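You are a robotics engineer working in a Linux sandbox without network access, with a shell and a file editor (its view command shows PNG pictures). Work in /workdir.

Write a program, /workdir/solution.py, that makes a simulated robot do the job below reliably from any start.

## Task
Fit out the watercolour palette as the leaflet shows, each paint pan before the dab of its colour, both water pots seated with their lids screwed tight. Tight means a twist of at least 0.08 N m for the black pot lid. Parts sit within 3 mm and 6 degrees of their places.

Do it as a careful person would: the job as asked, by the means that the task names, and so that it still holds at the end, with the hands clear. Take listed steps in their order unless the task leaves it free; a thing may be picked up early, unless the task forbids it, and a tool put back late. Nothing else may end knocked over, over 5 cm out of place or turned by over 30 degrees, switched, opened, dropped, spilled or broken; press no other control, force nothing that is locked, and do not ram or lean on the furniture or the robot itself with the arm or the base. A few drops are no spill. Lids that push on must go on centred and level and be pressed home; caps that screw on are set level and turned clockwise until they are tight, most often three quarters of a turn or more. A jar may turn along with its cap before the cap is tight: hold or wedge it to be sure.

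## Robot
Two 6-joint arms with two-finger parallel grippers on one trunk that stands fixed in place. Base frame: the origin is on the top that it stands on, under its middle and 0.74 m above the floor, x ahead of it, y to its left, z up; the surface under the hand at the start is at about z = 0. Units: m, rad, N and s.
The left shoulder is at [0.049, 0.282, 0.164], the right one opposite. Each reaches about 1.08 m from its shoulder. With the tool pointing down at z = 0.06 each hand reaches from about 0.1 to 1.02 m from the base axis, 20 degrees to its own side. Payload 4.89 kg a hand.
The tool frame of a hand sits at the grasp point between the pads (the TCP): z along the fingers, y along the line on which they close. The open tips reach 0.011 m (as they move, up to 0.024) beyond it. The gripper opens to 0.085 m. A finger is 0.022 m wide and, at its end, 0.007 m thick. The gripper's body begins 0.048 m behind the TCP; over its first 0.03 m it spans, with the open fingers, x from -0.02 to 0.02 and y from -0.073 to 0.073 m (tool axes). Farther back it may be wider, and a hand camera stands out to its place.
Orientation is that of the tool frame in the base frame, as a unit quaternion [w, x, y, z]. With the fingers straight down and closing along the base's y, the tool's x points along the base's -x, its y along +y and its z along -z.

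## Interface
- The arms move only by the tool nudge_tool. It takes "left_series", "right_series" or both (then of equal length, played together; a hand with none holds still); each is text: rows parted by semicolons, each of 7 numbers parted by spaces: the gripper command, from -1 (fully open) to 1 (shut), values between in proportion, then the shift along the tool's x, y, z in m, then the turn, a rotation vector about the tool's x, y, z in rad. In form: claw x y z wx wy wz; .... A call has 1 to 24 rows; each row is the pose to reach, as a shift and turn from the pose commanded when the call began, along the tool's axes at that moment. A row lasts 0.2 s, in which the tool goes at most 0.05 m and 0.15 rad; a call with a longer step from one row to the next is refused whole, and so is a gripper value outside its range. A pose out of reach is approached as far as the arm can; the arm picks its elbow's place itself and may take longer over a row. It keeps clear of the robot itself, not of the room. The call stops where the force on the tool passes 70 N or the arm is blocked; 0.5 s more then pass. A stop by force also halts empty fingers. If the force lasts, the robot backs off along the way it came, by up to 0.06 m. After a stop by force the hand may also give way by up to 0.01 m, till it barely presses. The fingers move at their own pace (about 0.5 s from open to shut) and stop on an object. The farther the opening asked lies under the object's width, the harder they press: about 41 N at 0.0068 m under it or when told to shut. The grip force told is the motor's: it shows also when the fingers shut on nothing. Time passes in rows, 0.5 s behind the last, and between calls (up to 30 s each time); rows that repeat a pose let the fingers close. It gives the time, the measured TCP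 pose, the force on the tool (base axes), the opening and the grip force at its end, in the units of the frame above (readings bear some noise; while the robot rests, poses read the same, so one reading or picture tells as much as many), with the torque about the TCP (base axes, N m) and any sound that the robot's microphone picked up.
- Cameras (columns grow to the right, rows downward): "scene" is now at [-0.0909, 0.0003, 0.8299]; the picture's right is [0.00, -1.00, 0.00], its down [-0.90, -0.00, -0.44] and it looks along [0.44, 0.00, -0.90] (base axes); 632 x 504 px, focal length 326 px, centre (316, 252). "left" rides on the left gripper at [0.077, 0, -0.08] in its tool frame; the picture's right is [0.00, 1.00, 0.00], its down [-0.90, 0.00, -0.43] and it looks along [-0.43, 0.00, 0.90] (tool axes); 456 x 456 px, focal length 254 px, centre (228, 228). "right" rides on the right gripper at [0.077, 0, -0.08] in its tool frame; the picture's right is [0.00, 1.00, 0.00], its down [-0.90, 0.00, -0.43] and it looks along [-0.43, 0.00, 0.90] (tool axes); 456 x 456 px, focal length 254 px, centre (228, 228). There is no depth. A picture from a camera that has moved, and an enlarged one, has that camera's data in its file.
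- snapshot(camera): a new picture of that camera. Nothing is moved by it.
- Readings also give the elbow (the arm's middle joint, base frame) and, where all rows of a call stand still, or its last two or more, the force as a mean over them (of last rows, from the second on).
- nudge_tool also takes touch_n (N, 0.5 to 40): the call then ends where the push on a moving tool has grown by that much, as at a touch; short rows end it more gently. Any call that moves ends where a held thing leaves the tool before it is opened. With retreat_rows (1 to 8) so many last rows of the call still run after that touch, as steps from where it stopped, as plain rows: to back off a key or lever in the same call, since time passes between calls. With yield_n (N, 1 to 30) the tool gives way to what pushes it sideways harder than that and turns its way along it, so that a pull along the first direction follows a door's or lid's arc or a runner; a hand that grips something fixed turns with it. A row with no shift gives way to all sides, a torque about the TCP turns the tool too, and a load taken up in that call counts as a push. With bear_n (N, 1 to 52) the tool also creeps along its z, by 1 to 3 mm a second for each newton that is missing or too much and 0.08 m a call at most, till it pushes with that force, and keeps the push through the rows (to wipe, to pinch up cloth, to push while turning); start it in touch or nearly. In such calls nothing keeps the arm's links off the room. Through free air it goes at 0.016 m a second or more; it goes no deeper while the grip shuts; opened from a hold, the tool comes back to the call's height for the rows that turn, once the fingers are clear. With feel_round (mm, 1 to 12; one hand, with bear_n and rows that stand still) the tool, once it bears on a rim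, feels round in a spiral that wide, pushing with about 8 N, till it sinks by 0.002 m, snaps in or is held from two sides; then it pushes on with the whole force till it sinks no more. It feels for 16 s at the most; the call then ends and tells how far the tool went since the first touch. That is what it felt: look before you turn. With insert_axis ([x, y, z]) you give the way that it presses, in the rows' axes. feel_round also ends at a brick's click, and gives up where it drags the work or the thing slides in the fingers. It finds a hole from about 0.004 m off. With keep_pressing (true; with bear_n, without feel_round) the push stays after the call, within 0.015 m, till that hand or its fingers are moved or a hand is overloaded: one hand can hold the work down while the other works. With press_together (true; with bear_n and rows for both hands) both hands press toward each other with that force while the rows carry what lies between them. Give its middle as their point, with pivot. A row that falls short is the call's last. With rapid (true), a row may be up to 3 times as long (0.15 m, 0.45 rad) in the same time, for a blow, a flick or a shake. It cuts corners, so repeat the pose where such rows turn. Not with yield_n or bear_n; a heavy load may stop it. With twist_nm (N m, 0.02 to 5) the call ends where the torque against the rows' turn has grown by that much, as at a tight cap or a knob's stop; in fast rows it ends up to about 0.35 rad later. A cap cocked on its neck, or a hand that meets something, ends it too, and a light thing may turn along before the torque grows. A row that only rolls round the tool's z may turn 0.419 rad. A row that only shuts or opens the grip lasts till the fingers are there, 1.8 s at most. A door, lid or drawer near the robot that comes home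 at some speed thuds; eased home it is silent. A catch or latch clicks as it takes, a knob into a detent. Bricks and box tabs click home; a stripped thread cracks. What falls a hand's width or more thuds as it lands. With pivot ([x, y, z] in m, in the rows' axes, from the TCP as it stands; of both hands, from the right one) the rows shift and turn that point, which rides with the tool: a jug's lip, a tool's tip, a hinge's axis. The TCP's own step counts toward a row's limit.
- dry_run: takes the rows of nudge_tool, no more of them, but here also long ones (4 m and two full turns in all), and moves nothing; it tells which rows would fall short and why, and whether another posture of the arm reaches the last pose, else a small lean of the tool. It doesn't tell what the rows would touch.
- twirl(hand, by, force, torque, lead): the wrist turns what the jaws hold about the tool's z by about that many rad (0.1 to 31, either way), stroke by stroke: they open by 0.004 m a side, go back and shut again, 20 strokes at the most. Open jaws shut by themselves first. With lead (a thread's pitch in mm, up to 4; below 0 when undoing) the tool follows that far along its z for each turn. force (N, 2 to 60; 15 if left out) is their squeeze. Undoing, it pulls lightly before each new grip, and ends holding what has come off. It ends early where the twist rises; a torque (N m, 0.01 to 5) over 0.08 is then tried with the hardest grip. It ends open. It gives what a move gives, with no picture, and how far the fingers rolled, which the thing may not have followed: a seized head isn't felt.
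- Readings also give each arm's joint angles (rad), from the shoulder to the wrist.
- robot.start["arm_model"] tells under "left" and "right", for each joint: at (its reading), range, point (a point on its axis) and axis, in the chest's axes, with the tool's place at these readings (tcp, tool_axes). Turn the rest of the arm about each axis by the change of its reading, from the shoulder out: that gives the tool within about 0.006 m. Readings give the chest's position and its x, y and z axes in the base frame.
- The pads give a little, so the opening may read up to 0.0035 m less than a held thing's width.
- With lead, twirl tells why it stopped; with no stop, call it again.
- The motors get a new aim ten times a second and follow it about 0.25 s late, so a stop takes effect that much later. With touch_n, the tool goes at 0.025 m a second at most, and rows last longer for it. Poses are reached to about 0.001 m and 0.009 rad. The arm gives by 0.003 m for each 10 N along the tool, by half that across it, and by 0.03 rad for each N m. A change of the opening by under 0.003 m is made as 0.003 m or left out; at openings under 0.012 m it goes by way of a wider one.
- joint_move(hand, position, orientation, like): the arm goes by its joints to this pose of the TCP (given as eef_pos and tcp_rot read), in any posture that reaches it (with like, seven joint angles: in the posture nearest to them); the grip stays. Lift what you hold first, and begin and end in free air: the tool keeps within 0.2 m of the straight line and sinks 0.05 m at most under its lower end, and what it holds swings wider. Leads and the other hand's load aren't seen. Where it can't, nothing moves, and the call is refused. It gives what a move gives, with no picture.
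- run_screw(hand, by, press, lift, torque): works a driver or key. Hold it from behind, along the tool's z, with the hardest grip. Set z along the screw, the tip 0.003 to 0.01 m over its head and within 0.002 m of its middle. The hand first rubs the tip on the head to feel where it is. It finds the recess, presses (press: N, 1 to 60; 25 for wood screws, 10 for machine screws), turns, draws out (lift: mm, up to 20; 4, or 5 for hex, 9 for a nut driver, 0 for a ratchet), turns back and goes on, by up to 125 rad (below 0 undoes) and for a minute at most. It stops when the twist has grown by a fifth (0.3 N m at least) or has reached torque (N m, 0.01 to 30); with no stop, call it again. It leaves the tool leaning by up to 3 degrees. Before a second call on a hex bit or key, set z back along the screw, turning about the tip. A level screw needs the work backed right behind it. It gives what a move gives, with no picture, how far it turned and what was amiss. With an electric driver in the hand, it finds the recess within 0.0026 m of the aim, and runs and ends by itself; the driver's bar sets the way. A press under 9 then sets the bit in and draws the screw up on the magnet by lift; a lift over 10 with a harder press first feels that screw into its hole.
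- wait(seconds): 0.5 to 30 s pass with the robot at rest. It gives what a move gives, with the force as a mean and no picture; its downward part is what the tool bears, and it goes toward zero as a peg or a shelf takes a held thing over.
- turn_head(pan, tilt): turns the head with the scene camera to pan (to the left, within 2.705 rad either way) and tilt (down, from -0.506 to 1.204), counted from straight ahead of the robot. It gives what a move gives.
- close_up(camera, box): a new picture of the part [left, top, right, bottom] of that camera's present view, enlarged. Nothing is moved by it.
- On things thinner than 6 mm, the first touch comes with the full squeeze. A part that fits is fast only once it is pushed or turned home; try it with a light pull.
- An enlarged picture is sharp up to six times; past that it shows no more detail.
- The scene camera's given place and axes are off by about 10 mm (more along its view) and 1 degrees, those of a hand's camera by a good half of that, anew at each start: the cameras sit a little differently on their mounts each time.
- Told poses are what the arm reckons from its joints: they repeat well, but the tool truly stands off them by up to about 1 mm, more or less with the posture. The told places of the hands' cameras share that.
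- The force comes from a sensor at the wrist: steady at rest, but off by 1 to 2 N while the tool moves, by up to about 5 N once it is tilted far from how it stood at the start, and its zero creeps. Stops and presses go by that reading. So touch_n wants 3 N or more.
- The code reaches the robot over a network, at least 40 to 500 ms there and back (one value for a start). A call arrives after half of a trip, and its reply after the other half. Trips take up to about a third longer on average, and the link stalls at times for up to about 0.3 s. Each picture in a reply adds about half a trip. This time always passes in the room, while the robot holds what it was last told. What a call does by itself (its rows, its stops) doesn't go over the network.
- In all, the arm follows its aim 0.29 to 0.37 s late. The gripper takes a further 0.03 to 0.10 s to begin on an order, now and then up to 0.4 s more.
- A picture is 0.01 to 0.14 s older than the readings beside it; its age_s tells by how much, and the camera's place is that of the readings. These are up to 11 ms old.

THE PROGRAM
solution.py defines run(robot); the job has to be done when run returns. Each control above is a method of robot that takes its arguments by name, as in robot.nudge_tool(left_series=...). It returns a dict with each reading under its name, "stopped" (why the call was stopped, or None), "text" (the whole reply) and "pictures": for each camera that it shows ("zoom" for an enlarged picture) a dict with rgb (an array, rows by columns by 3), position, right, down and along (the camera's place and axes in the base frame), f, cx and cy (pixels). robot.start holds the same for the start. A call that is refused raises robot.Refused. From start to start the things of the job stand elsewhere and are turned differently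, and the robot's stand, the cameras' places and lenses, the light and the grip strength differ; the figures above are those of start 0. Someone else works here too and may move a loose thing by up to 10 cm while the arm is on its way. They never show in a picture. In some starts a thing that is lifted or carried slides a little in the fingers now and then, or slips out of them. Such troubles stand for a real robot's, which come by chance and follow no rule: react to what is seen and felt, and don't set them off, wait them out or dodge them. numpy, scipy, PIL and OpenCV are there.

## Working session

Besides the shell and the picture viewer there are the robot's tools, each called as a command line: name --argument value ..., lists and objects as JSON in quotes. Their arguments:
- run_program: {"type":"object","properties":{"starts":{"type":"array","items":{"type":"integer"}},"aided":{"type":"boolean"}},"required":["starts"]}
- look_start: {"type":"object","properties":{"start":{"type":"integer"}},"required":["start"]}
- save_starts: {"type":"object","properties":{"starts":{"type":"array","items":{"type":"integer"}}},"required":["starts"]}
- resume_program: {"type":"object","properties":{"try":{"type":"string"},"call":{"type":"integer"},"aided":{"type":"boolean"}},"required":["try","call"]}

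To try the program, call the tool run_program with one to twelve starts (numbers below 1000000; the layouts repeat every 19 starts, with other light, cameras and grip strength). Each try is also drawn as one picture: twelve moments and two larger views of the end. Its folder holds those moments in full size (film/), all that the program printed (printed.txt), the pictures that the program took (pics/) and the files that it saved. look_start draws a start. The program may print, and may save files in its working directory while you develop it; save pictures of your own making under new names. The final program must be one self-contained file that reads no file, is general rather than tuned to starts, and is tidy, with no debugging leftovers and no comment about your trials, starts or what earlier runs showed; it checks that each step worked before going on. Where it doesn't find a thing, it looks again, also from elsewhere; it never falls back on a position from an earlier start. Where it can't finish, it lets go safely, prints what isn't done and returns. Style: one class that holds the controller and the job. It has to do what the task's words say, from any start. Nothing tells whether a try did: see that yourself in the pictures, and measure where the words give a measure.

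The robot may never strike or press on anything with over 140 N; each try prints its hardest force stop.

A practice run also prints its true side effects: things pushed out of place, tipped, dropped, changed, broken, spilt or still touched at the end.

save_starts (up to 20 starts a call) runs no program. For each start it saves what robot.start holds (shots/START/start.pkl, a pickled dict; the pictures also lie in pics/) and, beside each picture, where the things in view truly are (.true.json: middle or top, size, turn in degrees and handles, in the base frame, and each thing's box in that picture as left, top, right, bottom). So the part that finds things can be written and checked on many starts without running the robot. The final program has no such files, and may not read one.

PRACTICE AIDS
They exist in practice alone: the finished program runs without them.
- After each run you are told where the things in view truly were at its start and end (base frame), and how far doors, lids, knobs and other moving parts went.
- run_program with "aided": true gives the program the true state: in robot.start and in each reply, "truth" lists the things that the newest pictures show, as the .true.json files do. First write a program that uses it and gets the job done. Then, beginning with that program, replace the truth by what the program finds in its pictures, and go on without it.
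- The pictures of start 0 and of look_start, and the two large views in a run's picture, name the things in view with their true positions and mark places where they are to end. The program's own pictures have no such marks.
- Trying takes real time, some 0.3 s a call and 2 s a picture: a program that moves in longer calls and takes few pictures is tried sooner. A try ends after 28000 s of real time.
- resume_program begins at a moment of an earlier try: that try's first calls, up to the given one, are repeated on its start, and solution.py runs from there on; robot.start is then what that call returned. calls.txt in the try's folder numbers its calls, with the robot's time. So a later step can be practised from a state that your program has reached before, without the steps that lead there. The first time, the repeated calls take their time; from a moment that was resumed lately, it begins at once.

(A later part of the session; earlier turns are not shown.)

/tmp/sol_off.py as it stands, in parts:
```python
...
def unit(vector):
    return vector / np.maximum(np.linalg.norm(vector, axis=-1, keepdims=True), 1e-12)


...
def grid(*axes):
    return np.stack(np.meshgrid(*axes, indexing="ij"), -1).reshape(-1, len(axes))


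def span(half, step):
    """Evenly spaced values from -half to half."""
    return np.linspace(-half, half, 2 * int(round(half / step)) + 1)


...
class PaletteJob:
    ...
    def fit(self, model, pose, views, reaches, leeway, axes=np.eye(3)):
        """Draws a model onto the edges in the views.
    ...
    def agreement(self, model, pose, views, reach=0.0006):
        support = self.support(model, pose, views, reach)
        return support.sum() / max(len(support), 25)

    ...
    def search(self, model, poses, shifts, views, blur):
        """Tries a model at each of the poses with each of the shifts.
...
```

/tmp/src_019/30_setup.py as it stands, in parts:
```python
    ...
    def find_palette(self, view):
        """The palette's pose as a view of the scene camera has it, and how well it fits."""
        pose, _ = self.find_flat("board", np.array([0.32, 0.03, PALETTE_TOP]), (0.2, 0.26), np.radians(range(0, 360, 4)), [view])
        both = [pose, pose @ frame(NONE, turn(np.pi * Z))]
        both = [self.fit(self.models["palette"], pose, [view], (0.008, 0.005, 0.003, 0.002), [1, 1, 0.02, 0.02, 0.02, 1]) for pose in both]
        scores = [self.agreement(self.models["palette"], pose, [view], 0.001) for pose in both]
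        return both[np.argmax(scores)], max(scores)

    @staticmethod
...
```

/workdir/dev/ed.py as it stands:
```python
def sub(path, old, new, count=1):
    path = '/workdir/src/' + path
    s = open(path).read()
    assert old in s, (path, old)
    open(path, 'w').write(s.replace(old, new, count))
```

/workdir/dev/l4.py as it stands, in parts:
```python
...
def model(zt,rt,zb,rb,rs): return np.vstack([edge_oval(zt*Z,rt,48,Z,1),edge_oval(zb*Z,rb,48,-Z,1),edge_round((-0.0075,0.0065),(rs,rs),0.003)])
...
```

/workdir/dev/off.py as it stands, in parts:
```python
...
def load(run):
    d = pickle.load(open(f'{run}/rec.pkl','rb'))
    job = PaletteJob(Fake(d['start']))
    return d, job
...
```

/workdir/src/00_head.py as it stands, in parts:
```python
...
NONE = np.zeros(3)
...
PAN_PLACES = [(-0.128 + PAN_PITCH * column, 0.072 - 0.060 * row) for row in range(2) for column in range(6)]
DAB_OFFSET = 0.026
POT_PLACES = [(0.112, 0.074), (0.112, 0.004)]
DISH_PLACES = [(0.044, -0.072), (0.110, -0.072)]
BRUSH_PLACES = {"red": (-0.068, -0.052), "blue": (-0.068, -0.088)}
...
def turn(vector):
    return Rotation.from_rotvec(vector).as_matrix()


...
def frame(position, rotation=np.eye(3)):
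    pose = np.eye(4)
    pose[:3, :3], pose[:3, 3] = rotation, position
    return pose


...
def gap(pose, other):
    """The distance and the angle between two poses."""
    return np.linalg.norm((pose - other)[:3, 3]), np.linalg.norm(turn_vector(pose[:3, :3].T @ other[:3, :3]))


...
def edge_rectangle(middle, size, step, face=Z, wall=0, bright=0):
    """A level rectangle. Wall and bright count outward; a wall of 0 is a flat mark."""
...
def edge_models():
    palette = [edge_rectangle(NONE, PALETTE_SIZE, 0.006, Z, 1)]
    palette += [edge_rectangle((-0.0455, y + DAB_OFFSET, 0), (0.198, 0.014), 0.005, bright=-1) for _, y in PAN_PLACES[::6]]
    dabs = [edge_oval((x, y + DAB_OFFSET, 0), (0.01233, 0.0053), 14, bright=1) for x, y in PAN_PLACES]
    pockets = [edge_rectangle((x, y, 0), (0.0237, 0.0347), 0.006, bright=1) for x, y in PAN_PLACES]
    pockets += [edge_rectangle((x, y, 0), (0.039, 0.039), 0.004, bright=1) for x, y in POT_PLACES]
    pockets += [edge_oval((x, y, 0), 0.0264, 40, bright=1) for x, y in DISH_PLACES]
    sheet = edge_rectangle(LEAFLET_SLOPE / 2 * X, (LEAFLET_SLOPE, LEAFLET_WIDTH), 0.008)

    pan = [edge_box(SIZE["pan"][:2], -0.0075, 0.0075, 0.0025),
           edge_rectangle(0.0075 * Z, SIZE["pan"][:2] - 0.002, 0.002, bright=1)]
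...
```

```bash
cd /workdir; export OMP_NUM_THREADS=1 OPENBLAS_NUM_THREADS=1; python dev/chk.py runs/025_*; for s in 110 111 117 114 115; do echo == $s; grep -E "FAILED|STOP|SOUND|FEEL|STOCK|NONE|confirm|STAGE" runs/025_start$s/log.txt | cut -c1-200; done
```

```text
025_start110 pans 1.5 tilt 0 pal 2 l0.2/1 l0.9/1 b1.1/0 b0.5/0 d1.1/0 d0.9/0 maxtries 6 {'FEEL': 1, 'again': 1, 'go': 6}
025_start111 pans 1.5 tilt 0 pal 1 l0.6/1 l1.2/1 b1.1/0 b0.8/0 d0.9/0 d1.0/0 maxtries 5 {'FEEL': 1, 'go': 1}
025_start112 pans 1.1 tilt 0 pal 0 l0.4/2 l1.2/1 b0.8/0 b0.7/0 d0.9/0 d1.0/0 maxtries 3 {}
025_start113 pans 1.1 tilt 0 pal 0 l0.5/1 l0.2/1 b1.5/0 b1.1/0 d1.4/0 d1.3/0 maxtries 2 {'FEEL': 1, 'go': 1, 'held': 1}
025_start114 pans 1.6 tilt 0 pal 0 l0.4/1 l0.5/1 b1.1/0 b0.6/0 d1.1/0 d1.2/0 maxtries 4 {'FEEL': 2, 'holds': 1, 'go': 3, 'STOP': 1}
025_start115 pans 0.5 tilt 0 pal 0 l1.1/1 l0.6/1 b1.1/0 b1.1/1 d1.1/0 d1.0/0 maxtries 4 {'FEEL': 1, 'holds': 1}
025_start116 pans 1.2 tilt 0 pal 1 l0.6/1 l0.1/2 b0.2/0 b0.2/0 d1.0/1 d1.1/1 maxtries 4 {'FEEL': 1}
025_start117 pans 1.4 tilt 0 pal 1 l0.5/1 l0.8/1 b0.9/0 b0.4/0 d0.9/0 d1.0/0 maxtries 6 {'FEEL': 1, 'press': 1, 'again': 2, 'go': 1}
025_start118 pans 1.1 tilt 0 pal 5 l0.8/1 l0.2/2 b0.6/0 b1.2/0 d1.1/0 d0.9/0 maxtries 4 {'FEEL': 7}
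025_start119 pans 1.2 tilt 0 pal 1 l0.7/2 l0.4/1 b0.5/0 b0.5/1 d0.7/0 d0.8/0 maxtries 3 {'FEEL': 2}
== 110
   73 #56   go FAILED right [ 0.34 -0.32  0.32] [-0.21  0.28 -0.94]
   78 #63 STOCK [ 0.27 -0.23  0.01] r0.22 views 3 cpu 5 gone [] new 8 [] missing {'pan': 12}
  104 #87 STOCK [0.3  0.39 0.01] r0.22 views 3 cpu 7 gone [] new 12 ['pan@[459 515  14] tilt 26 ag 0.96 ev 0.42', 'pan@[461 410  14] tilt 24 ag 0.97 ev 0.41'] missing {}
  177 #134 PLAN paint pan 3 try 1 pan@[181 465  16] tilt 1 left cost 1.84 w 0.032 lean 29/30 STAGE [0.36 0.42 0.02] tilt 0
  271 #197   FEEL 6.5s d[-1.4 -1.2 -2. ] r[ 0.2 -0.5 -0.7] ['the left tool went since the first touch: [-0.0012, -0.0011, -0.002]']
  340 #250 PLAN paint pan 7 try 1 pan@[176 413  16] tilt 1 left cost 2.87 w 0.032 lean 49/50 STAGE [0.36 0.43 0.02] tilt 0
  346 #255   pick FAILED
  346 #255 PLAN paint pan 7 try 2 pan@[175 413  16] tilt 1 left cost 4.15 w 0.021 lean 60/60 STAGE [0.36 0.43 0.02] tilt 0
  346 #260   go FAILED left [0.19 0.43 0.08] [-0.57 -0.65 -0.5 ]
  346 #260   pick FAILED
  346 #260 PLAN paint pan 7 try 3 pan@[175 413  16] tilt 1 right cost 2.98 w 0.032 lean 49/50 STAGE [0.36 0.43 0.02] tilt 0
  352 #267   go FAILED right [0.19 0.4  0.08] [-0.56  0.51 -0.66]
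  352 #267   pick FAILED
  352 #267 PLAN paint pan 7 try 4 pan@[175 413  16] tilt 1 left cost 1.41 w 0.032 lean 29/30 STAGE [0.36 0.43 0.02] tilt 0
  414 #310 PLAN paint pan 8 try 1 pan@[161 286  17] tilt 1 left cost 1.80 w 0.021 lean 20/20 STAGE [0.36 0.39 0.02] tilt 0
  679 #501   again FAILED ag 0.21 d[0. 0. 0.] r[0. 0. 0.]
  684 #508   go FAILED right [ 0.56 -0.19  0.2 ] [-0.52 -0.04 -0.85]
  689 #515   go FAILED right [ 0.55 -0.12  0.21] [-0.46 -0.33 -0.82]
  689 #515   go FAILED right [ 0.55 -0.26  0.21] [-0.47  0.26 -0.84]
  696 #522 confirm pot@[ 413 -203   28] tilt 0 None ag 0.11 n 444 d[0. 0. 0.] r[0. 0. 0.]
  696 #522 STOCK [ 0.41 -0.2   0.01] r0.13 views 3 cpu 1 gone ['pot@[ 413 -203   28] tilt 0'] new 1 ['pot@[ 349 -138   28] tilt 0 ag 0.90 ev 0.35'] missing {}
  696 #522   pick FAILED
 1091 #771 STOCK [0.29 0.11 0.01] r0.18 views 3 cpu 1 gone [] new 0 [] missing {}
== 111
   67 #53   go FAILED right [ 0.39 -0.34  0.32] [-0.21  0.28 -0.94]
   71 #60 STOCK [ 0.31 -0.25  0.01] r0.22 views 3 cpu 8 gone [] new 8 ['pot@[ 138 -284   25] tilt 15 ag 0.90 ev 0.37'] missing {'pan': 12}
   97 #83 STOCK [0.35 0.39 0.01] r0.22 views 3 cpu 6 gone [] new 12 ['pan@[409 528  15] tilt 30 ag 0.95 ev 0.41'] missing {}
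  201 #149   FEEL 7.5s d[ 0.9  2.7 -4.4] r[ 1.1  0.3 -0.3] ['the left tool went since the first touch: [0.0009, 0.0027, -0.0041]']
  397 #295 PLAN paint pan 10 try 1 pan@[233 416  17] tilt 1 left cost 1.71 w 0.021 lean 19/20 STAGE [0.36 0.41 0.02] tilt 0
  560 #416 PLAN water pot 2 try 1 pot@[ 138 -284   25] tilt 15 right cost 1.91 w 0.036 lean 45/50 STAGE [ 0.35 -0.27  0.03] tilt 0
  998 #719 STOCK [0.3  0.09 0.01] r0.18 views 3 cpu 1 gone [] new 0 [] missing {}
== 117
   78 #60 STOCK [ 0.33 -0.32  0.01] r0.22 views 3 cpu 9 gone [] new 8 ['dish@[ 488 -420   15] tilt 17 ag 0.90 ev 0.37', 'lid@[ 262 -185   13] tilt 21 ag 0.82 ev 0.23', 'dish@[ 356 -458   16] tilt 18 a
  110 #84 STOCK [0.35 0.29 0.01] r0.22 views 3 cpu 7 gone [] new 12 ['pan@[448 434  14] tilt 22 ag 0.97 ev 0.39', 'pan@[343 437  11] tilt 30 ag 0.98 ev 0.41', 'pan@[516 306  11] tilt 29 ag 0.97 ev 0.4
  186 #130 PLAN paint pan 3 try 1 pan@[191 223  12] tilt 33 left cost 1.84 w 0.032 lean 7/40 STAGE [0.42 0.23 0.02] tilt 0
  205 #142 PLAN paint pan 3 try 2 pan@[191 223  12] tilt 33 left cost 0.25 w 0.032 lean 4/29 STAGE [0.42 0.23 0.02] tilt 0
  394 #268 PLAN paint pan 8 try 1 pan@[194 340  14] tilt 23 left cost 2.52 w 0.021 lean 24/40 STAGE [0.36 0.37 0.02] tilt 0
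  394 #268   go FAILED left [0.19 0.33 0.08] [-0.2   0.36 -0.91]
  394 #268   pick FAILED
  394 #268 PLAN paint pan 8 try 2 pan@[194 340  14] tilt 23 left cost 2.62 w 0.021 lean 24/40 STAGE [0.36 0.37 0.02] tilt 0
  415 #280 PLAN paint pan 8 try 3 pan@[195 341  14] tilt 23 left cost 0.28 w 0.021 lean 16/30 STAGE [0.36 0.37 0.02] tilt 0
  572 #388   again FAILED ag 0.17 d[0. 0. 0.] r[0. 0. 0.]
  590 #409 confirm pan@[250 269  17] tilt 0 None ag 0.05 n 346 d[0. 0. 0.] r[0. 0. 0.]
  590 #409 STOCK [0.25 0.27 0.01] r0.13 views 3 cpu 1 gone ['pan@[250 269  17] tilt 0'] new 1 ['pan@[325 213  17] tilt 1 ag 0.93 ev 0.37'] missing {}
  590 #409   pick FAILED
 1004 #650   press FAILED d[-0.21 -0.04  4.82] r[ 0.3  0.2 -0.3] F [-0.6 -0.9 -1.6] calls 3
 1006 #651 PLAN blue brush try 4 brush@[ 264 -326   23] tilt 0 right cost 0.11 w 0.012 lean 15/19 STAGE [ 0.36 -0.33  0.04] tilt 17
 1024 #663   again FAILED ag 0.49 d[0. 0. 0.] r[0. 0. 0.]
 1042 #685 STOCK [ 0.36 -0.33  0.01] r0.19 views 3 cpu 5 gone [] new 1 ['brush@[ 370 -312   16] tilt 0 ag 0.94 ev 0.40'] missing {}
 1117 #725   FEEL 8.0s d[ 0.3 -1.4 -1.7] r[0.5 0.3 1.9] ['the right tool went since the first touch: [0.0003, -0.0012, -0.0017]']
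 1178 #775 STOCK [0.36 0.02 0.01] r0.18 views 3 cpu 1 gone [] new 0 [] missing {}
== 114
  142 #112   go FAILED right [ 0.43 -0.41  0.32] [-0.21  0.28 -0.94]
  146 #119 STOCK [ 0.35 -0.32  0.01] r0.22 views 3 cpu 7 gone [] new 8 [] missing {'pan': 12}
  171 #143 STOCK [0.34 0.3  0.01] r0.22 views 3 cpu 6 gone [] new 12 ['pan@[193 436  15] tilt 28 ag 0.98 ev 0.39', 'pan@[512 404  10] tilt 90 ag 0.83 ev 0.17'] missing {}
  171 #143 PLAN paint pan 1 try 1 pan@[512 404  10] tilt 90 left cost 1.32 w 0.032 lean 40/33 STAGE [0.52 0.4  0.01] tilt 17
  306 #243   STOP stopped in row 11 (left hand): the held thing left the tool; the commanded pose is now the measured one
  306 #243   go FAILED left [ 0.33 -0.09  0.09] [ 0.  0. -1.]
  306 #243   holds FAILED 0.032 0.0198 at [333.7 -90.5  85.4]
  325 #267 STOCK [ 0.33 -0.09  0.01] r0.13 views 3 cpu 1 gone [] new 1 ['pan@[332 -83  26] tilt 12 ag 0.99 ev 0.36'] missing {}
  540 #432 PLAN paint pan 11 try 1 pan@[199 315  17] tilt 0 left cost 1.65 w 0.032 lean 30/30 STAGE [0.31 0.25 0.02] tilt 0
  596 #474 PLAN paint pan 12 try 1 pan@[193 436  15] tilt 28 left cost 2.42 w 0.032 lean 51/30 STAGE [0.36 0.46 0.01] tilt 0
  596 #479   go FAILED left [0.18 0.46 0.08] [-0.38 -0.68 -0.62]
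  596 #479   pick FAILED
  596 #479 PLAN paint pan 12 try 2 pan@[193 436  15] tilt 28 left cost 2.70 w 0.021 lean 32/50 STAGE [0.36 0.46 0.01] tilt 0
 1020 #745   FEEL 8.4s d[ 0.6 -0.8 -1.6] r[-0.   0.4  1.8] ['the right tool went since the first touch: [0.0005, -0.0007, -0.0015]']
 1060 #770   FEEL 7.9s d[ 0.9 -1.  -1.7] r[-0.7  1.2  1.1] ['the right tool went since the first touch: [0.0006, -0.0008, -0.0017]']
 1079 #797 STOCK [ 0.3  -0.02  0.01] r0.18 views 3 cpu 1 gone [] new 0 [] missing {}
== 115
   62 #61 STOCK [ 0.33 -0.33  0.01] r0.22 views 3 cpu 9 gone [] new 8 ['dish@[ 498 -399   15] tilt 17 ag 0.91 ev 0.38', 'dish@[ 358 -464   17] tilt 22 ag 0.87 ev 0.35'] missing {'pan': 12}
   86 #84 STOCK [0.35 0.29 0.01] r0.22 views 3 cpu 7 gone [] new 12 ['pan@[405 143  11] tilt 89 ag 0.87 ev 0.17', 'pan@[426 434  11] tilt 35 ag 0.91 ev 0.37'] missing {}
   86 #84 PLAN paint pan 1 try 1 pan@[405 143  11] tilt 89 left cost 1.94 w 0.032 lean 1/0 STAGE [0.35 0.2  0.02] tilt 90 cpu 3.8
  124 #104 PLAN paint pan 1 try 2 pan@[351 204  19] tilt 89 left cost 1.34 w 0.032 lean 39/33 STAGE [0.35 0.2  0.02] tilt 17
  210 #172 PLAN paint pan 3 try 1 pan@[237 423  16] tilt 1 left cost 1.85 w 0.021 lean 19/20 STAGE [0.52 0.46 0.01] tilt 0
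  512 #408   holds FAILED 0.032 0.02 at [269.3 228.5  38.9]
  526 #431 STOCK [0.27 0.23 0.01] r0.13 views 3 cpu 1 gone [] new 1 ['pan@[326 192  17] tilt 0 ag 0.93 ev 0.37'] missing {}
  526 #431   pick FAILED
  891 #680   FEEL 7.1s d[-0.2 -1.1 -2. ] r[ 0.6 -0.2  1. ] ['the right tool went since the first touch: [-0.0002, -0.0012, -0.0018]']
  939 #732 STOCK [ 0.32 -0.01  0.01] r0.18 views 3 cpu 1 gone [] new 0 [] missing {}
```

```bash
cd /workdir; head -12 runs/025_start114/log.txt | cut -c1-200; echo; awk '$1>=940 && $1<=1075' runs/025_start117/log.txt | cut -c1-200; echo; grep -A22 "PLAN red brush try 1" runs/025_start111/log.txt | cut -c1-200; echo; grep -B4 -A4 "held FAILED" runs/025_start113/log.txt | cut -c1-200; echo; grep -E "FEEL|calibrate" runs/025_start118/log.txt | cut -c1-150
```

```text
    7 #5 find_palette 0.77
   39 #29 calibrate left 0
   46 #34 find_palette 0.78
   79 #58 calibrate left 0
   86 #63 find_palette 0.88
  110 #80 calibrate left 4
  131 #98 calibrate right 4
  142 #112   go FAILED right [ 0.43 -0.41  0.32] [-0.21  0.28 -0.94]
  146 #119 STOCK [ 0.35 -0.32  0.01] r0.22 views 3 cpu 7 gone [] new 8 [] missing {'pan': 12}
  171 #143 STOCK [0.34 0.3  0.01] r0.22 views 3 cpu 6 gone [] new 12 ['pan@[193 436  15] tilt 28 ag 0.98 ev 0.39', 'pan@[512 404  10] tilt 90 ag 0.83 ev 0.17'] missing {}
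  171 #143 PLAN paint pan 1 try 1 pan@[512 404  10] tilt 90 left cost 1.32 w 0.032 lean 40/33 STAGE [0.52 0.4  0.01] tilt 17
  183 #147   again ag 0.99 d[ 0.54 -0.22  0.02] r[0.  0.  0.1]

  943 #606   again ag 0.98 d[-0.03 -0.02 -0.13] r[-0.4  0.   0.2]
  956 #614   held ag [0.68 0.67 0.68 0.73 0.7  0.75] d[-0.01 -0.32 -1.81] r[0.  0.6 0. ]
  956 #615   palette ag [0.92 0.92] n 126 d[-0.29 -0.16  0.  ] r[0. 0. 0.]
  963 #618   press d[ 0.06 -0.29  0.52] r[0.  0.1 0.3] F [0.2 0.4 0.7] calls 3
  968 #622   again ag 0.96 d[ 0.4  -0.21 -0.22] r[-0.   0.5  0.2]
  968 #623   palette ag [0.94 0.94] n 172 d[-0.19  0.09  0.  ] r[0. 0. 0.]
  968 #623 PLAN blue brush try 1 brush@[ 263 -326   23] tilt 0 right cost 0.13 w 0.012 lean 14/14 
  974 #627   again ag 0.97 d[ 0.67 -0.21 -0.  ] r[-0.4  0.   0.2]
  987 #635   held ag [0.63 0.69 0.47 0.69 0.76 0.7 ] d[-0.    0.12  4.75] r[-0.  10.  -0.7]
  987 #636   palette ag [0.89 0.89] n 46 d[0.15 0.06 0.  ] r[ 0.  0. -0.]
  987 #636 PLAN blue brush try 2 brush@[ 264 -326   23] tilt 0 right cost 0.10 w 0.012 lean 17/17 
  992 #640   held ag [0.59 0.64 0.6  0.6  0.68 0.64] d[ 0.   -0.15 -5.83] r[-0.1 -6.2 -0.1]
  992 #641   palette ag [0.96 0.96] n 57 d[ 0.26 -0.14  0.  ] r[ 0.  0. -0.]
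  992 #641 PLAN blue brush try 3 brush@[ 264 -326   23] tilt 0 right cost 0.08 w 0.012 lean 15/15 
  998 #646   held ag [0.62 0.67 0.57 0.6  0.65 0.6 ] d[-0.    0.33  0.61] r[ 0.   0.6 -0. ]
  998 #647   palette ag [0.93 0.93] n 48 d[-0.01  0.15  0.  ] r[0. 0. 0.]
 1004 #650   press FAILED d[-0.21 -0.04  4.82] r[ 0.3  0.2 -0.3] F [-0.6 -0.9 -1.6] calls 3
 1006 #651 PLAN blue brush try 4 brush@[ 264 -326   23] tilt 0 right cost 0.11 w 0.012 lean 15/19 STAGE [ 0.36 -0.33  0.04] tilt 17
 1011 #655   held ag [0.65 0.66 0.64 0.65 0.62 0.67] d[-0.   -0.08  0.14] r[-0.   0.1 -0.2]
 1018 #658   press d[ 0.09 -0.14 -2.89] r[-0.2 -0.2 -0.3] F [ 0.8  0.2 -0.1] calls 3
 1024 #663   again FAILED ag 0.49 d[0. 0. 0.] r[0. 0. 0.]
 1042 #685   palette ag [] n 0 d[0. 0. 0.] r[0. 0. 0.]
 1042 #685 STOCK [ 0.36 -0.33  0.01] r0.19 views 3 cpu 5 gone [] new 1 ['brush@[ 370 -312   16] tilt 0 ag 0.94 ev 0.40'] missing {}
 1042 #685 PLAN blue brush try 5 brush@[ 370 -312   16] tilt 0 right cost 0.24 w 0.012 lean 0/0 
 1054 #689   again ag 0.96 d[-0.02 -0.01 -0.11] r[ 0.1  0.1 -0.1]
 1066 #697   held ag [0.78 0.66 0.64 0.78 0.72 0.81] d[-0.   -0.31  0.97] r[ 0. -0. -0.]
 1066 #698   palette ag [0.91 0.91] n 110 d[-0.42 -0.12  0.  ] r[ 0.   0.  -0.1]
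 1072 #701   press d[ 0.85 -0.19 -0.46] r[ 0.  -0.  -0.1] F [0.2 1.1 1. ] calls 3

  825 #571 PLAN red brush try 1 brush@[ 198 -220   23] tilt 0 right cost 0.12 w 0.012 lean 14/14 
  830 #575   again ag 0.98 d[ 0.75  0.23 -0.18] r[-0.6  0.1  0.2]
  842 #583   held ag [0.67 0.65 0.79 0.81 0.77 0.75] d[-0.    0.19  7.91] r[-0.  -6.7 -0.1]
  842 #584   palette ag [0.92 0.92] n 87 d[-0.58 -0.05  0.  ] r[ 0.   0.  -0.1]
  842 #584 PLAN red brush try 2 brush@[ 199 -220   23] tilt 0 right cost 0.08 w 0.012 lean 16/16 
  846 #588   held ag [0.64 0.67 0.63 0.63 0.85 0.79] d[-2.12  0.29 -5.3 ] r[-0.   5.5  0.2]
  846 #589   palette ag [0.95 0.95] n 117 d[ 0.24 -0.04  0.  ] r[0. 0. 0.]
  846 #589 PLAN red brush try 3 brush@[ 199 -220   23] tilt 0 right cost 0.07 w 0.012 lean 14/14 
  849 #593   held ag [0.87 0.87 0.69 0.87 0.87 0.69] d[0.   0.   0.12] r[ 0.  -0.1 -0. ]
  849 #594   palette ag [0.96 0.96] n 98 d[-0.11 -0.16  0.  ] r[ 0.  0. -0.]
  855 #597   press d[-0.75  0.04 -0.3 ] r[-0.2 -0.  -0.1] F [-2.3 -0.1 -0.6] calls 3
  859 #601   again ag 0.98 d[ 1.16 -1.44 -0.04] r[-0.2 -0.   0.2]
  859 #602   palette ag [0.93 0.93] n 144 d[0.05 0.27 0.  ] r[0. 0. 0.]
  859 #602 PLAN red brush try 4 brush@[250 154  34] tilt 0 right cost 0.01 w 0.012 lean 0/0 
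  864 #606   again ag 0.98 d[ 0.27 -0.13 -0.11] r[-0.  -0.  -0.1]
  873 #614   held ag [0.73 0.68 0.66 0.75 0.75 0.8 ] d[-0.01  0.41 -1.14] r[ 0.   1.1 -0.1]
  873 #615   palette ag [0.92 0.92] n 129 d[ 0.03 -0.11  0.  ] r[ 0.  0. -0.]
  879 #618   press d[-0.11  0.07  0.95] r[0.1 0.3 0.2] F [-1.   0.9  1.2] calls 3
  883 #622   again ag 0.98 d[ 0.51  0.76 -0.1 ] r[-0.1 -0.   0.2]
  883 #623   palette ag [0.93 0.93] n 168 d[-0.02  0.03  0.  ] r[ 0.  0. -0.]
  883 #623 PLAN blue brush try 1 brush@[ 245 -243   23] tilt 0 right cost 0.02 w 0.012 lean 0/0 
  889 #627   again ag 0.98 d[ 2.06  0.12 -0.14] r[-0.6  0.1  0.2]
  901 #635   held ag [0.89 0.66 0.7  0.8  0.81 0.63] d[-0.01  0.47 -1.36] r[-0.   0.8  0. ]

  825 #596   again ag 0.78 d[-0.41 -1.54 -0.2 ] r[-0.9  0.5  0. ]
  825 #597   palette ag [0.84 0.84] n 116 d[-0.22 -0.05  0.  ] r[0. 0. 0.]
  825 #597 PLAN mixing dish 2 try 1 dish@[ 472 -322   18] tilt 0 right cost 0.65 w 0.05 lean 0/0 
  831 #601   again ag 0.74 d[ 0.98 -0.15  0.28] r[0.1 0.3 0. ]
  844 #609   held FAILED ag [0.33 0.36 0.4  0.47 0.46 0.36] d[0. 0. 0.] r[0. 0. 0.]
  844 #610   palette ag [0.87 0.87] n 47 d[0.16 0.33 0.  ] r[0.  0.  0.1]
  852 #614   push 1.9s d[ 0.1  0.2 -0.2] r[0.  0.2 0.1] []
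  853 #615   press d[ 0.03  0.28 -0.49] r[-0.   0.3  0. ] F [-0.7 -0.3  5.7] calls 5
  857 #619   again ag 0.81 d[ 0.09 -0.89 -0.36] r[-0.7  0.  -0. ]

   29 #22 calibrate left 4
   53 #44 calibrate right 4
  154 #130   FEEL 9.2s d[-5.9  2.  -4.4] r[-0.7  1.7 -0.3] ['the left tool went since the first touch: [-0.0056, 0.002, -0.0044]']
  191 #155   FEEL 6.2s d[-0.5  0.3 -3.4] r[0.6 0.1 0.3] ['the left tool went since the first touch: [-0.0004, 0.0004, -0.0033]']
  231 #180   FEEL 6.5s d[-1.5 -0.7 -3.4] r[ 0.6 -0.7 -0.1] ['the left tool went since the first touch: [-0.0015, -0.0007, -0.0034]']
  305 #231   FEEL 9.2s d[-3.2  0.6 -4.6] r[ 0.2  1.2 -0.3] ['the left tool went since the first touch: [-0.0031, 0.0006, -0.0047]']
  370 #279   FEEL 9.8s d[-5.8  0.7 -4.8] r[-0.1  0.2  0.2] ['the left tool went since the first touch: [-0.0055, 0.0007, -0.0048]']
  434 #327   FEEL 9.0s d[-2.4  0.8 -4.5] r[-1.   1.1 -0.4] ['the left tool went since the first touch: [-0.0025, 0.0009, -0.0045]']
  505 #377   FEEL 7.5s d[-0.6  1.6 -3.8] r[0.8 0.2 0.8] ['the left tool went since the first touch: [-0.0007, 0.0013, -0.0038]']
```

```bash
cd /workdir; export OMP_NUM_THREADS=1 OPENBLAS_NUM_THREADS=1; cat dev/off.py dev/v.py; python dev/v.py runs/025_start114 5 300 cal
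```

```text
"""offline helpers: build the class from src, load recorded runs"""
import glob, json, pickle, os, sys, time
import numpy as np, cv2
from PIL import Image
np.set_printoptions(suppress=True, precision=4, linewidth=200)
_src = ''.join(open(f).read() for f in sorted(glob.glob('/workdir/src/*.py')))
open('/tmp/sol_off.py','w').write(_src)
exec(compile(_src, '/tmp/sol_off.py', 'exec'), globals())
class Fake:
    class Refused(Exception): pass
    def __init__(s, start): s.start = start
def load(run):
    d = pickle.load(open(f'{run}/rec.pkl','rb'))
    job = PaletteJob(Fake(d['start']))
    return d, job
def pic(path):
    j = json.load(open(path.replace('.png','.json')))
    j['rgb'] = np.array(Image.open(path).convert('RGB'))
    return j
def draw(job, view, items, scale=1):
    im = np.clip(view.image,0,255).astype(np.uint8).copy()
    if scale != 1: im = cv2.resize(im, None, fx=scale, fy=scale, interpolation=cv2.INTER_CUBIC)
    for model, pose, col in items:
        e, px, al = job.edges_in_sight(view, posed(model, pose))
        for p in px: cv2.circle(im, tuple(((p+0.5)*scale-0.5).round().astype(int).tolist()), 1, col, -1)
    return im
def show(im, path='/tmp/v.png'):
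    Image.fromarray(im).save(path)
RUNS = {s: (glob.glob(f'/workdir/runs/010_start{s}') or glob.glob(f'/workdir/runs/009_start{s}') or glob.glob(f'/workdir/runs/008_start{s}'))[0] for s in range(19)}
def truth_of(d):
    out = []
    for r in [d['start']] + [r for _,_,r in d['log'] if isinstance(r, dict)]:
        for t in r.get('truth', []):
            if ('board' in t['name'] or 'leaflet' in t['name']): continue
            if not any(o['name']==t['name'] and np.linalg.norm(np.subtract(o['centre'], t['centre']))<0.01 for o in out): out.append(t)
    return out
def survey(s):
    d, job = load(RUNS[s])
    job.palette, job.mats, job.leaflet, job.correction = d['palette'], d['mats'], d['leaflet'], d['correction']
    views = {}
    for hand in SIDE:
        views[hand] = []
        for v in d['views'][hand]:
            v = dict(v); im = cv2.imdecode(v.pop('rgb'), 1).astype(np.float32)
            n = im.shape[0]//2
            def jj(a, b, ax):
                g = np.median((a.take(-3, ax)+1)/(b.take(2, ax)+1)); m=(1+g)/2
                return np.concatenate([a/m, b*g/m], ax).astype(np.float32)
            im = jj(jj(im[:n,:n], im[:n,n:], 1), jj(im[n:,:n], im[n:,n:], 1), 0)
            view = SimpleNamespace(**v, image=im, fields={}, clear=np.ones(im.shape[:2], np.float32))
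            views[hand].append(job.hide_fingers(view))
    return job, views, truth_of(d)
def dbg_views(run):
    d, job = load(run); out=[]
    for v in d['dbg']:
        v = dict(v); im = cv2.imdecode(v.pop('rgb'), 1).astype(np.float32); cl = cv2.imdecode(v.pop('clear'), 0).astype(np.float32)
        out.append(SimpleNamespace(**v, image=im, clear=cl, fields={}))
    for k in ('mats','palette','leaflet','correction'): setattr(job, k, d.get(k))
    return d, job, out
def sheet(ims, cols, size=456):
    ims=[cv2.resize(im,(size,size),interpolation=cv2.INTER_AREA) for im in ims]
    while len(ims)%cols: ims.append(ims[0]*0)
    show(np.vstack([np.hstack(ims[i:i+cols]) for i in range(0,len(ims),cols)]))
# usage: v.py run cols size [call numbers or tags]
exec(open('/workdir/dev/off.py').read())
d, job, vs = dbg_views(sys.argv[1]); sel=sys.argv[4:]
ims=[]
for v in vs:
    if not sel or str(v.call) in sel or v.tag in sel:
        im = draw(job, v, [(job.models[k][::2], p, (0,255,0)) for k,p in v.items or []])
        im[(v.clear<0.5)&((np.indices(v.clear.shape).sum(0)%8)==0)] = (255,0,255)
        cv2.putText(im, f'{v.call} {v.tag}', (5,20), 0, 0.7, (255,255,0), 2); ims.append(im)
sheet(ims, int(sys.argv[2]), int(sys.argv[3]))
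```

View /tmp/v.png

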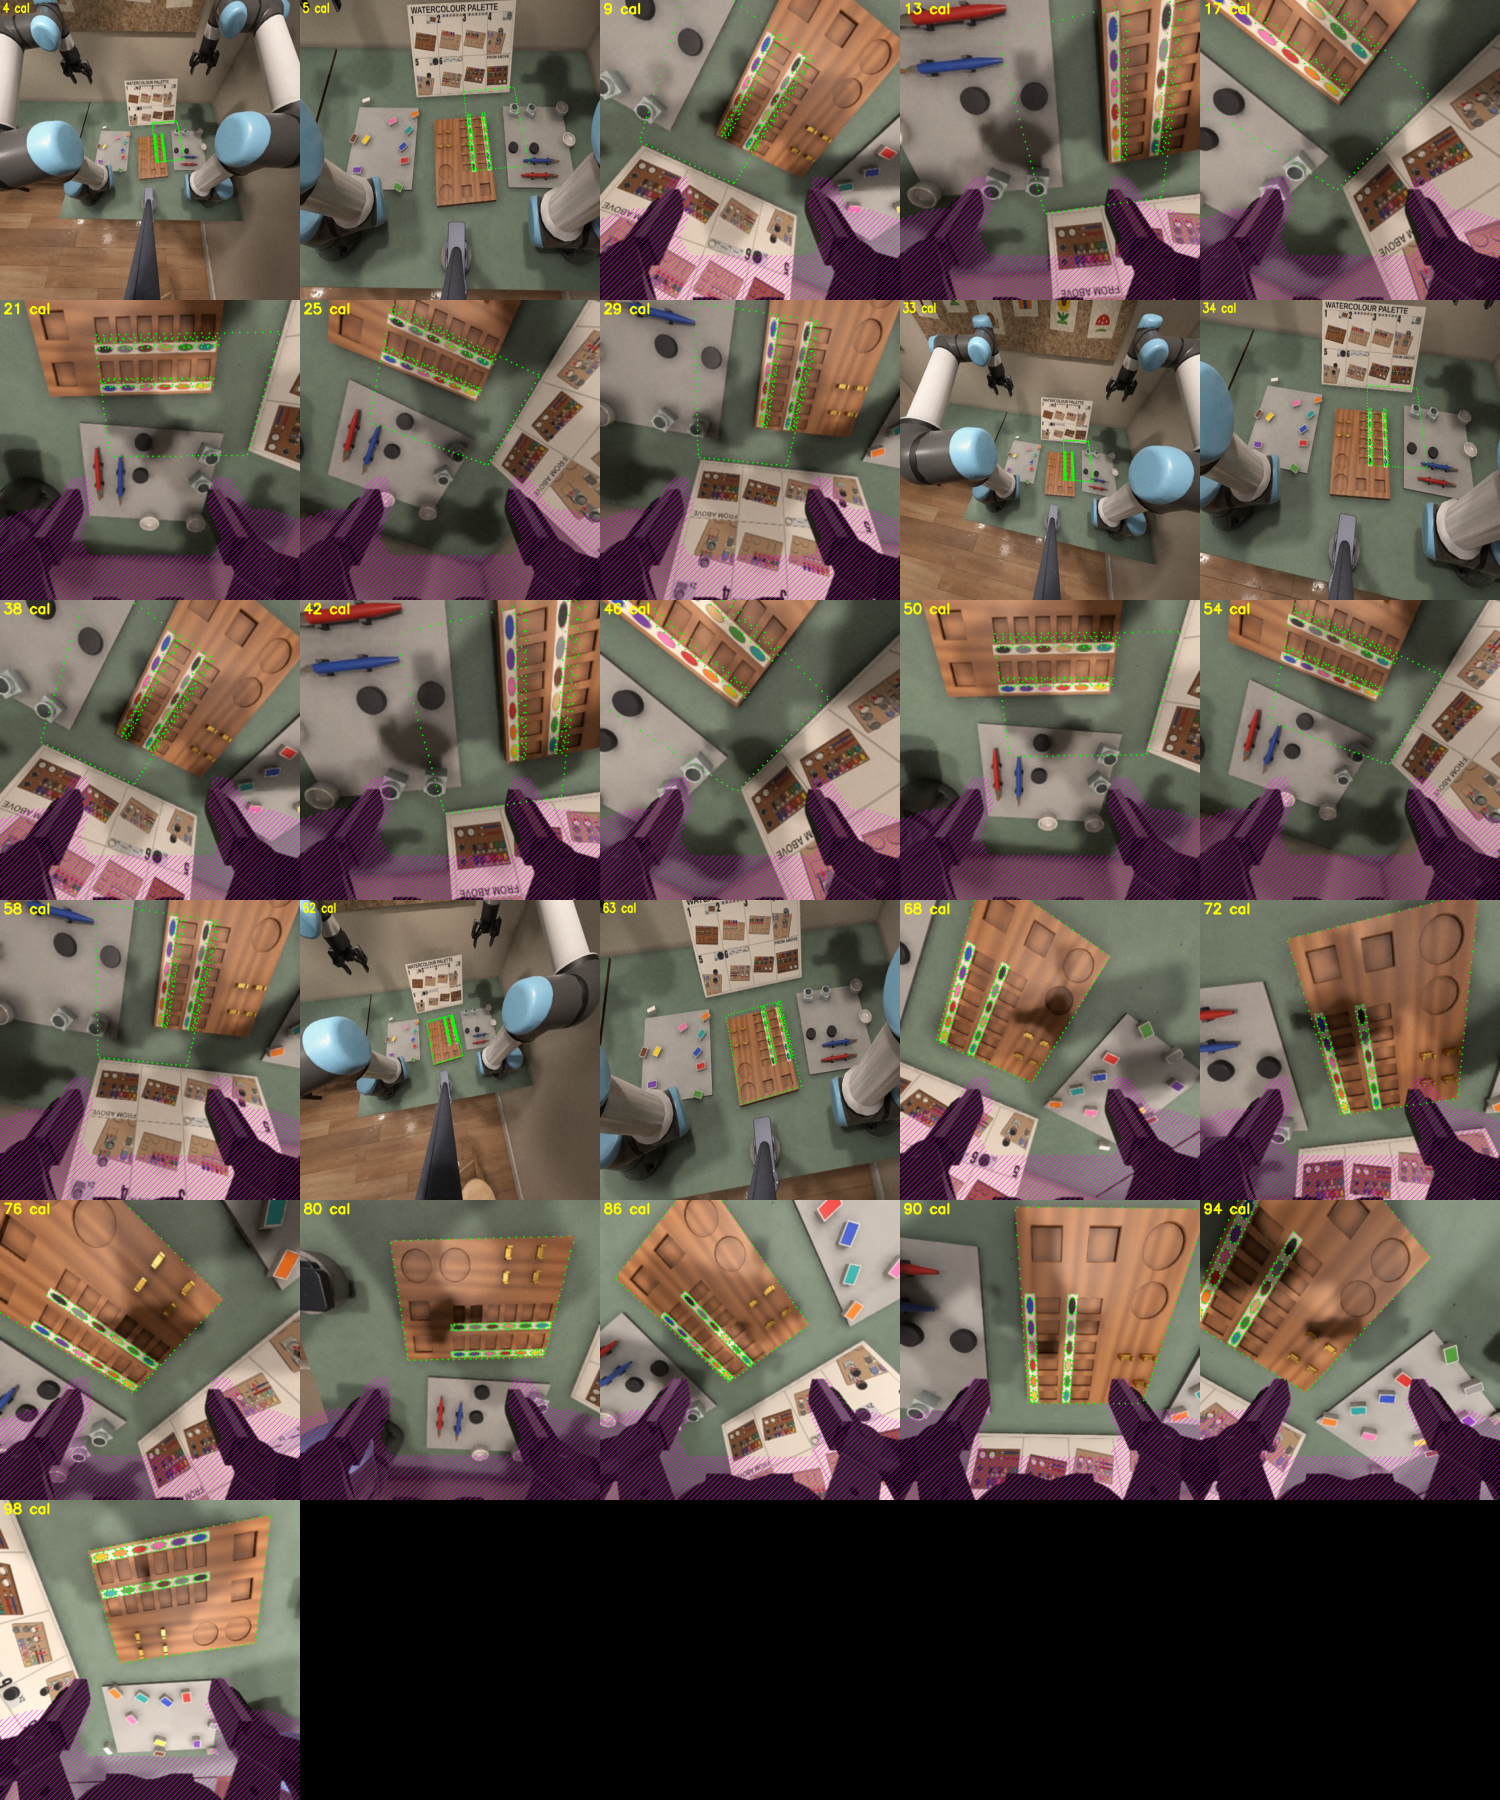

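```bash
cd /workdir; export OMP_NUM_THREADS=1 OPENBLAS_NUM_THREADS=1; cat > /tmp/e.py <<'EOF'
exec(open('/workdir/dev/ed.py').read())
sub('30_setup.py', '''        """The palette's pose as a view of the scene camera has it, and how well it fits."""
''', '''        """The palette's pose as a view of the scene camera has it, and how well it fits.

        Its outline and its two strips each look the same when turned half round, so these turns are tried too.
        """
''')
sub('30_setup.py', '''        both = [pose, pose @ frame(NONE, turn(np.pi * Z))]
        both = [self.fit(self.models["palette"], pose, [view], (0.008, 0.005, 0.003, 0.002), [1, 1, 0.02, 0.02, 0.02, 1]) for pose in both]
        scores = [self.agreement(self.models["palette"], pose, [view], 0.001) for pose in both]
        return both[np.argmax(scores)], max(scores)
''', '''        poses = [pose] + [pose @ frame(2 * middle, turn(np.pi * Z)) for middle in (NONE, np.mean(STRIP_PLACES, axis=0))]
        poses = [self.fit(self.models["palette"], pose, [view], (0.008, 0.005, 0.003, 0.002), [1, 1, 0.02, 0.02, 0.02, 1]) for pose in poses]
        scores = [self.agreement(self.models["pockets"], pose, [view], 0.001) for pose in poses]
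        return poses[np.argmax(scores)], max(scores)
''')
sub('00_head.py', '''DAB_OFFSET = 0.026
''', '''DAB_OFFSET = 0.026
STRIP_SIZE, STRIP_PLACES = (0.198, 0.014), [(-0.0455, y + DAB_OFFSET, 0) for _, y in PAN_PLACES[::6]]
''')
sub('00_head.py', '''[edge_rectangle((-0.0455, y + DAB_OFFSET, 0), (0.198, 0.014), 0.005, bright=-1) for _, y in PAN_PLACES[::6]]''', '''[edge_rectangle(place, STRIP_SIZE, 0.005, bright=-1) for place in STRIP_PLACES]''')
EOF
python /tmp/e.py; cat > dev/fp.py <<'EOF'
exec(open('/workdir/dev/off.py').read())
for run in sys.argv[1:]:
    d, job = load(run)
    if 'truth' not in d['start']: continue
    p0=next(t for t in d['start']['truth'] if 'palette' in t['name']); T=frame(p0['centre'][:2]+[0.02],turn(np.radians(p0['yaw'])*Z))
    sc=[v for v in d['dbg'] if v['camera']=='scene' and v['tag']=='cal'][1::2]
    for v in sc:
        v = dict(v); im = cv2.imdecode(v.pop('rgb'), 1).astype(np.float32); cl = cv2.imdecode(v.pop('clear'), 0).astype(np.float32)
        view=SimpleNamespace(**v, image=im, clear=cl, fields={}); view.pose=view.told
        log=[]; orig=job.agreement
        job.agreement=lambda m,p,vs,r=0.0006: (log.append(orig(m,p,vs,r)), log[-1])[1]
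        pose,s=job.find_palette(view); job.agreement=orig
        g=gap(pose,T); print(run[5:], f"{g[0]*1000:.0f} mm {np.degrees(g[1]):.0f} deg", np.round(log[-3:],2), np.round(sorted(log[:-3])[-3:],2), 'BAD' if g[0]>0.05 or g[1]>0.1 else '')
EOF
(python dev/fp.py runs/016_* runs/017_* runs/018_* > /tmp/a.txt &  python dev/fp.py runs/019_* runs/025_* > /tmp/b.txt; wait); cat /tmp/a.txt /tmp/b.txt
```

```text
016_start13 12 mm 1 deg [0.91 0.32 0.49] [0.59 0.76 0.91] 
016_start15 25 mm 1 deg [0.92 0.32 0.57] [0.64 0.91 0.92] 
016_start3 15 mm 0 deg [0.89 0.31 0.53] [0.62 0.64 0.88] 
016_start5 23 mm 2 deg [0.91 0.32 0.55] [0.59 0.66 0.81] 
017_start1 15 mm 1 deg [0.9  0.32 0.54] [0.66 0.71 0.78] 
017_start2 13 mm 1 deg [0.9  0.32 0.59] [0.64 0.7  0.91] 
017_start4 28 mm 4 deg [0.3  0.41 0.2 ] [0.52 0.53 0.54] 
017_start6 16 mm 1 deg [0.9  0.32 0.55] [0.68 0.84 0.85] 
017_start7 12 mm 1 deg [0.88 0.31 0.54] [0.59 0.69 0.88] 
017_start8 22 mm 2 deg [0.76 0.28 0.55] [0.54 0.61 0.72] 
018_start0 23 mm 1 deg [0.91 0.32 0.57] [0.68 0.69 0.89] 
018_start10 13 mm 1 deg [0.9  0.33 0.56] [0.65 0.66 0.88] 
018_start11 17 mm 1 deg [0.89 0.31 0.54] [0.67 0.85 0.85] 
018_start12 25 mm 2 deg [0.91 0.3  0.54] [0.6  0.72 0.73] 
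018_start14 18 mm 1 deg [0.91 0.31 0.55] [0.6  0.76 0.88] 
018_start16 22 mm 3 deg [0.78 0.33 0.56] [0.61 0.62 0.73] 
018_start17 32 mm 2 deg [0.87 0.32 0.55] [0.6  0.81 0.84] 
018_start18 16 mm 3 deg [0.76 0.32 0.51] [0.81 0.81 0.81] 
018_start9 19 mm 1 deg [0.91 0.29 0.53] [0.53 0.58 0.68] 
019_start100 24 mm 1 deg [0.88 0.31 0.53] [0.62 0.66 0.88] 
019_start101 14 mm 1 deg [0.9  0.33 0.58] [0.73 0.74 0.88] 
019_start102 21 mm 1 deg [0.92 0.32 0.55] [0.6  0.7  0.71] 
019_start103 13 mm 1 deg [0.89 0.32 0.55] [0.69 0.88 0.88] 
019_start104 16 mm 2 deg [0.75 0.31 0.55] [0.61 0.79 0.82] 
019_start105 21 mm 1 deg [0.9  0.32 0.57] [0.6  0.62 0.7 ] 
019_start106 19 mm 1 deg [0.91 0.33 0.55] [0.87 0.87 0.87] 
019_start107 6 mm 1 deg [0.91 0.32 0.54] [0.7  0.72 0.9 ] 
019_start108 11 mm 1 deg [0.9  0.33 0.49] [0.75 0.77 0.88] 
019_start109 6 mm 0 deg [0.89 0.32 0.55] [0.84 0.88 0.88] 
025_start110 20 mm 1 deg [0.89 0.32 0.55] [0.61 0.78 0.8 ] 
025_start111 5 mm 0 deg [0.9  0.33 0.57] [0.73 0.87 0.89] 
025_start112 14 mm 1 deg [0.91 0.3  0.54] [0.67 0.7  0.9 ] 
025_start113 8 mm 0 deg [0.89 0.29 0.5 ] [0.75 0.83 0.83] 
025_start114 28 mm 2 deg [0.58 0.19 0.75] [0.61 0.62 0.62] 
025_start114 28 mm 2 deg [0.59 0.19 0.77] [0.59 0.61 0.64] 
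025_start114 28 mm 2 deg [0.75 0.3  0.58] [0.61 0.61 0.62] 
025_start115 18 mm 1 deg [0.91 0.33 0.56] [0.64 0.88 0.88] 
025_start116 14 mm 1 deg [0.9  0.33 0.58] [0.65 0.66 0.68] 
025_start117 32 mm 1 deg [0.91 0.33 0.57] [0.6  0.77 0.77] 
025_start118 18 mm 1 deg [0.89 0.32 0.52] [0.7  0.87 0.87] 
025_start119 15 mm 1 deg [0.9  0.32 0.55] [0.61 0.7  0.73] 
```

```bash
cd /workdir; export OMP_NUM_THREADS=1 OPENBLAS_NUM_THREADS=1; head -4 runs/017_start4/log.txt; cat > /tmp/e.py <<'EOF'
exec(open('/workdir/dev/ed.py').read())
sub('30_setup.py', '''        poses = [pose] + [pose @ frame(2 * middle, turn(np.pi * Z)) for middle in (NONE, np.mean(STRIP_PLACES, axis=0))]
        poses = [self.fit(self.models["palette"], pose, [view], (0.008, 0.005, 0.003, 0.002), [1, 1, 0.02, 0.02, 0.02, 1]) for pose in poses]
''', '''        model, poses = self.models["palette"], []
        ray = unit(pose[:3, 3] - view.pose[:3, 3])
        shifts = grid(span(0.068, 0.004), span(0.068, 0.004), span(0.036, 0.018)) @ np.array([X, Y, ray])
        for guess in [pose] + [pose @ frame(2 * middle, turn(np.pi * Z)) for middle in (NONE, np.mean(STRIP_PLACES, axis=0))]:
            guess = self.search(model[::2], [guess @ frame(NONE, turn(yaw * Z)) for yaw in span(0.06, 0.03)], shifts, [view], 0.002)[0]
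            poses.append(self.fit(model, guess, [view], (0.005, 0.004, 0.003, 0.002, 0.0015), [1, 1, 0.02, 0.02, 0.02, 1]))
''')
EOF
python /tmp/e.py; time (python dev/fp.py runs/016_* runs/017_* runs/018_* > /tmp/a.txt &  python dev/fp.py runs/019_* runs/025_* > /tmp/b.txt; wait); cat /tmp/a.txt /tmp/b.txt
```

```text
    6 #5 find_palette 0.59
   28 #21 calibrate left 4
   47 #39 calibrate right 4
   57 #53   go FAILED right [ 0.44 -0.45  0.32] [-0.21  0.28 -0.94]
016_start13 12 mm 1 deg [0.91 0.32 0.49] [0.59 0.76 0.91] 
016_start15 25 mm 1 deg [0.92 0.32 0.57] [0.64 0.91 0.92] 
016_start3 15 mm 0 deg [0.89 0.31 0.53] [0.62 0.64 0.88] 
016_start5 23 mm 2 deg [0.91 0.32 0.55] [0.59 0.66 0.81] 
017_start1 15 mm 1 deg [0.9  0.33 0.53] [0.66 0.71 0.78] 
017_start2 13 mm 1 deg [0.9  0.33 0.58] [0.64 0.7  0.91] 
017_start4 31 mm 1 deg [0.31 0.9  0.18] [0.52 0.53 0.54] 
017_start6 16 mm 1 deg [0.89 0.32 0.55] [0.68 0.84 0.85] 
017_start7 12 mm 1 deg [0.88 0.32 0.54] [0.59 0.69 0.88] 
017_start8 24 mm 1 deg [0.91 0.32 0.55] [0.54 0.61 0.72] 
018_start0 23 mm 1 deg [0.9  0.27 0.56] [0.68 0.69 0.89] 
018_start10 13 mm 1 deg [0.9  0.32 0.57] [0.65 0.66 0.88] 
018_start11 17 mm 1 deg [0.89 0.31 0.54] [0.67 0.85 0.85] 
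018_start12 25 mm 2 deg [0.91 0.31 0.55] [0.6  0.72 0.73] 
018_start14 18 mm 1 deg [0.91 0.27 0.55] [0.6  0.76 0.88] 
018_start16 23 mm 2 deg [0.9  0.33 0.55] [0.61 0.62 0.73] 
018_start17 32 mm 2 deg [0.87 0.32 0.54] [0.6  0.81 0.84] 
018_start18 16 mm 2 deg [0.75 0.32 0.51] [0.81 0.81 0.81] 
018_start9 18 mm 1 deg [0.91 0.26 0.53] [0.53 0.58 0.68] 
019_start100 24 mm 1 deg [0.88 0.31 0.52] [0.62 0.66 0.88] 
019_start101 14 mm 1 deg [0.9  0.34 0.58] [0.73 0.74 0.88] 
019_start102 20 mm 1 deg [0.92 0.31 0.55] [0.6  0.7  0.71] 
019_start103 13 mm 1 deg [0.9  0.27 0.55] [0.69 0.88 0.88] 
019_start104 11 mm 1 deg [0.9  0.33 0.55] [0.61 0.79 0.82] 
019_start105 21 mm 1 deg [0.9  0.33 0.58] [0.6  0.62 0.7 ] 
019_start106 19 mm 1 deg [0.91 0.33 0.55] [0.87 0.87 0.87] 
019_start107 7 mm 1 deg [0.91 0.33 0.54] [0.7  0.72 0.9 ] 
019_start108 11 mm 1 deg [0.9  0.33 0.48] [0.75 0.77 0.88] 
019_start109 6 mm 0 deg [0.89 0.27 0.55] [0.84 0.88 0.88] 
025_start110 20 mm 1 deg [0.89 0.3  0.55] [0.61 0.78 0.8 ] 
025_start111 5 mm 0 deg [0.91 0.34 0.57] [0.73 0.87 0.89] 
025_start112 14 mm 1 deg [0.91 0.29 0.54] [0.67 0.7  0.9 ] 
025_start113 8 mm 0 deg [0.89 0.29 0.5 ] [0.75 0.83 0.83] 
025_start114 29 mm 1 deg [0.58 0.16 0.91] [0.61 0.62 0.62] 
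025_start114 29 mm 1 deg [0.59 0.24 0.91] [0.59 0.61 0.64] 
025_start114 30 mm 1 deg [0.9  0.34 0.59] [0.61 0.61 0.62] 
025_start115 18 mm 1 deg [0.91 0.33 0.56] [0.64 0.88 0.88] 
025_start116 14 mm 1 deg [0.89 0.33 0.58] [0.65 0.66 0.68] 
025_start117 32 mm 1 deg [0.91 0.33 0.57] [0.6  0.77 0.77] 
025_start118 18 mm 1 deg [0.89 0.32 0.52] [0.7  0.87 0.87] 
025_start119 15 mm 2 deg [0.9  0.32 0.55] [0.61 0.7  0.73] 
real	2m40.353s
user	4m48.553s
sys	0m3.307s
```

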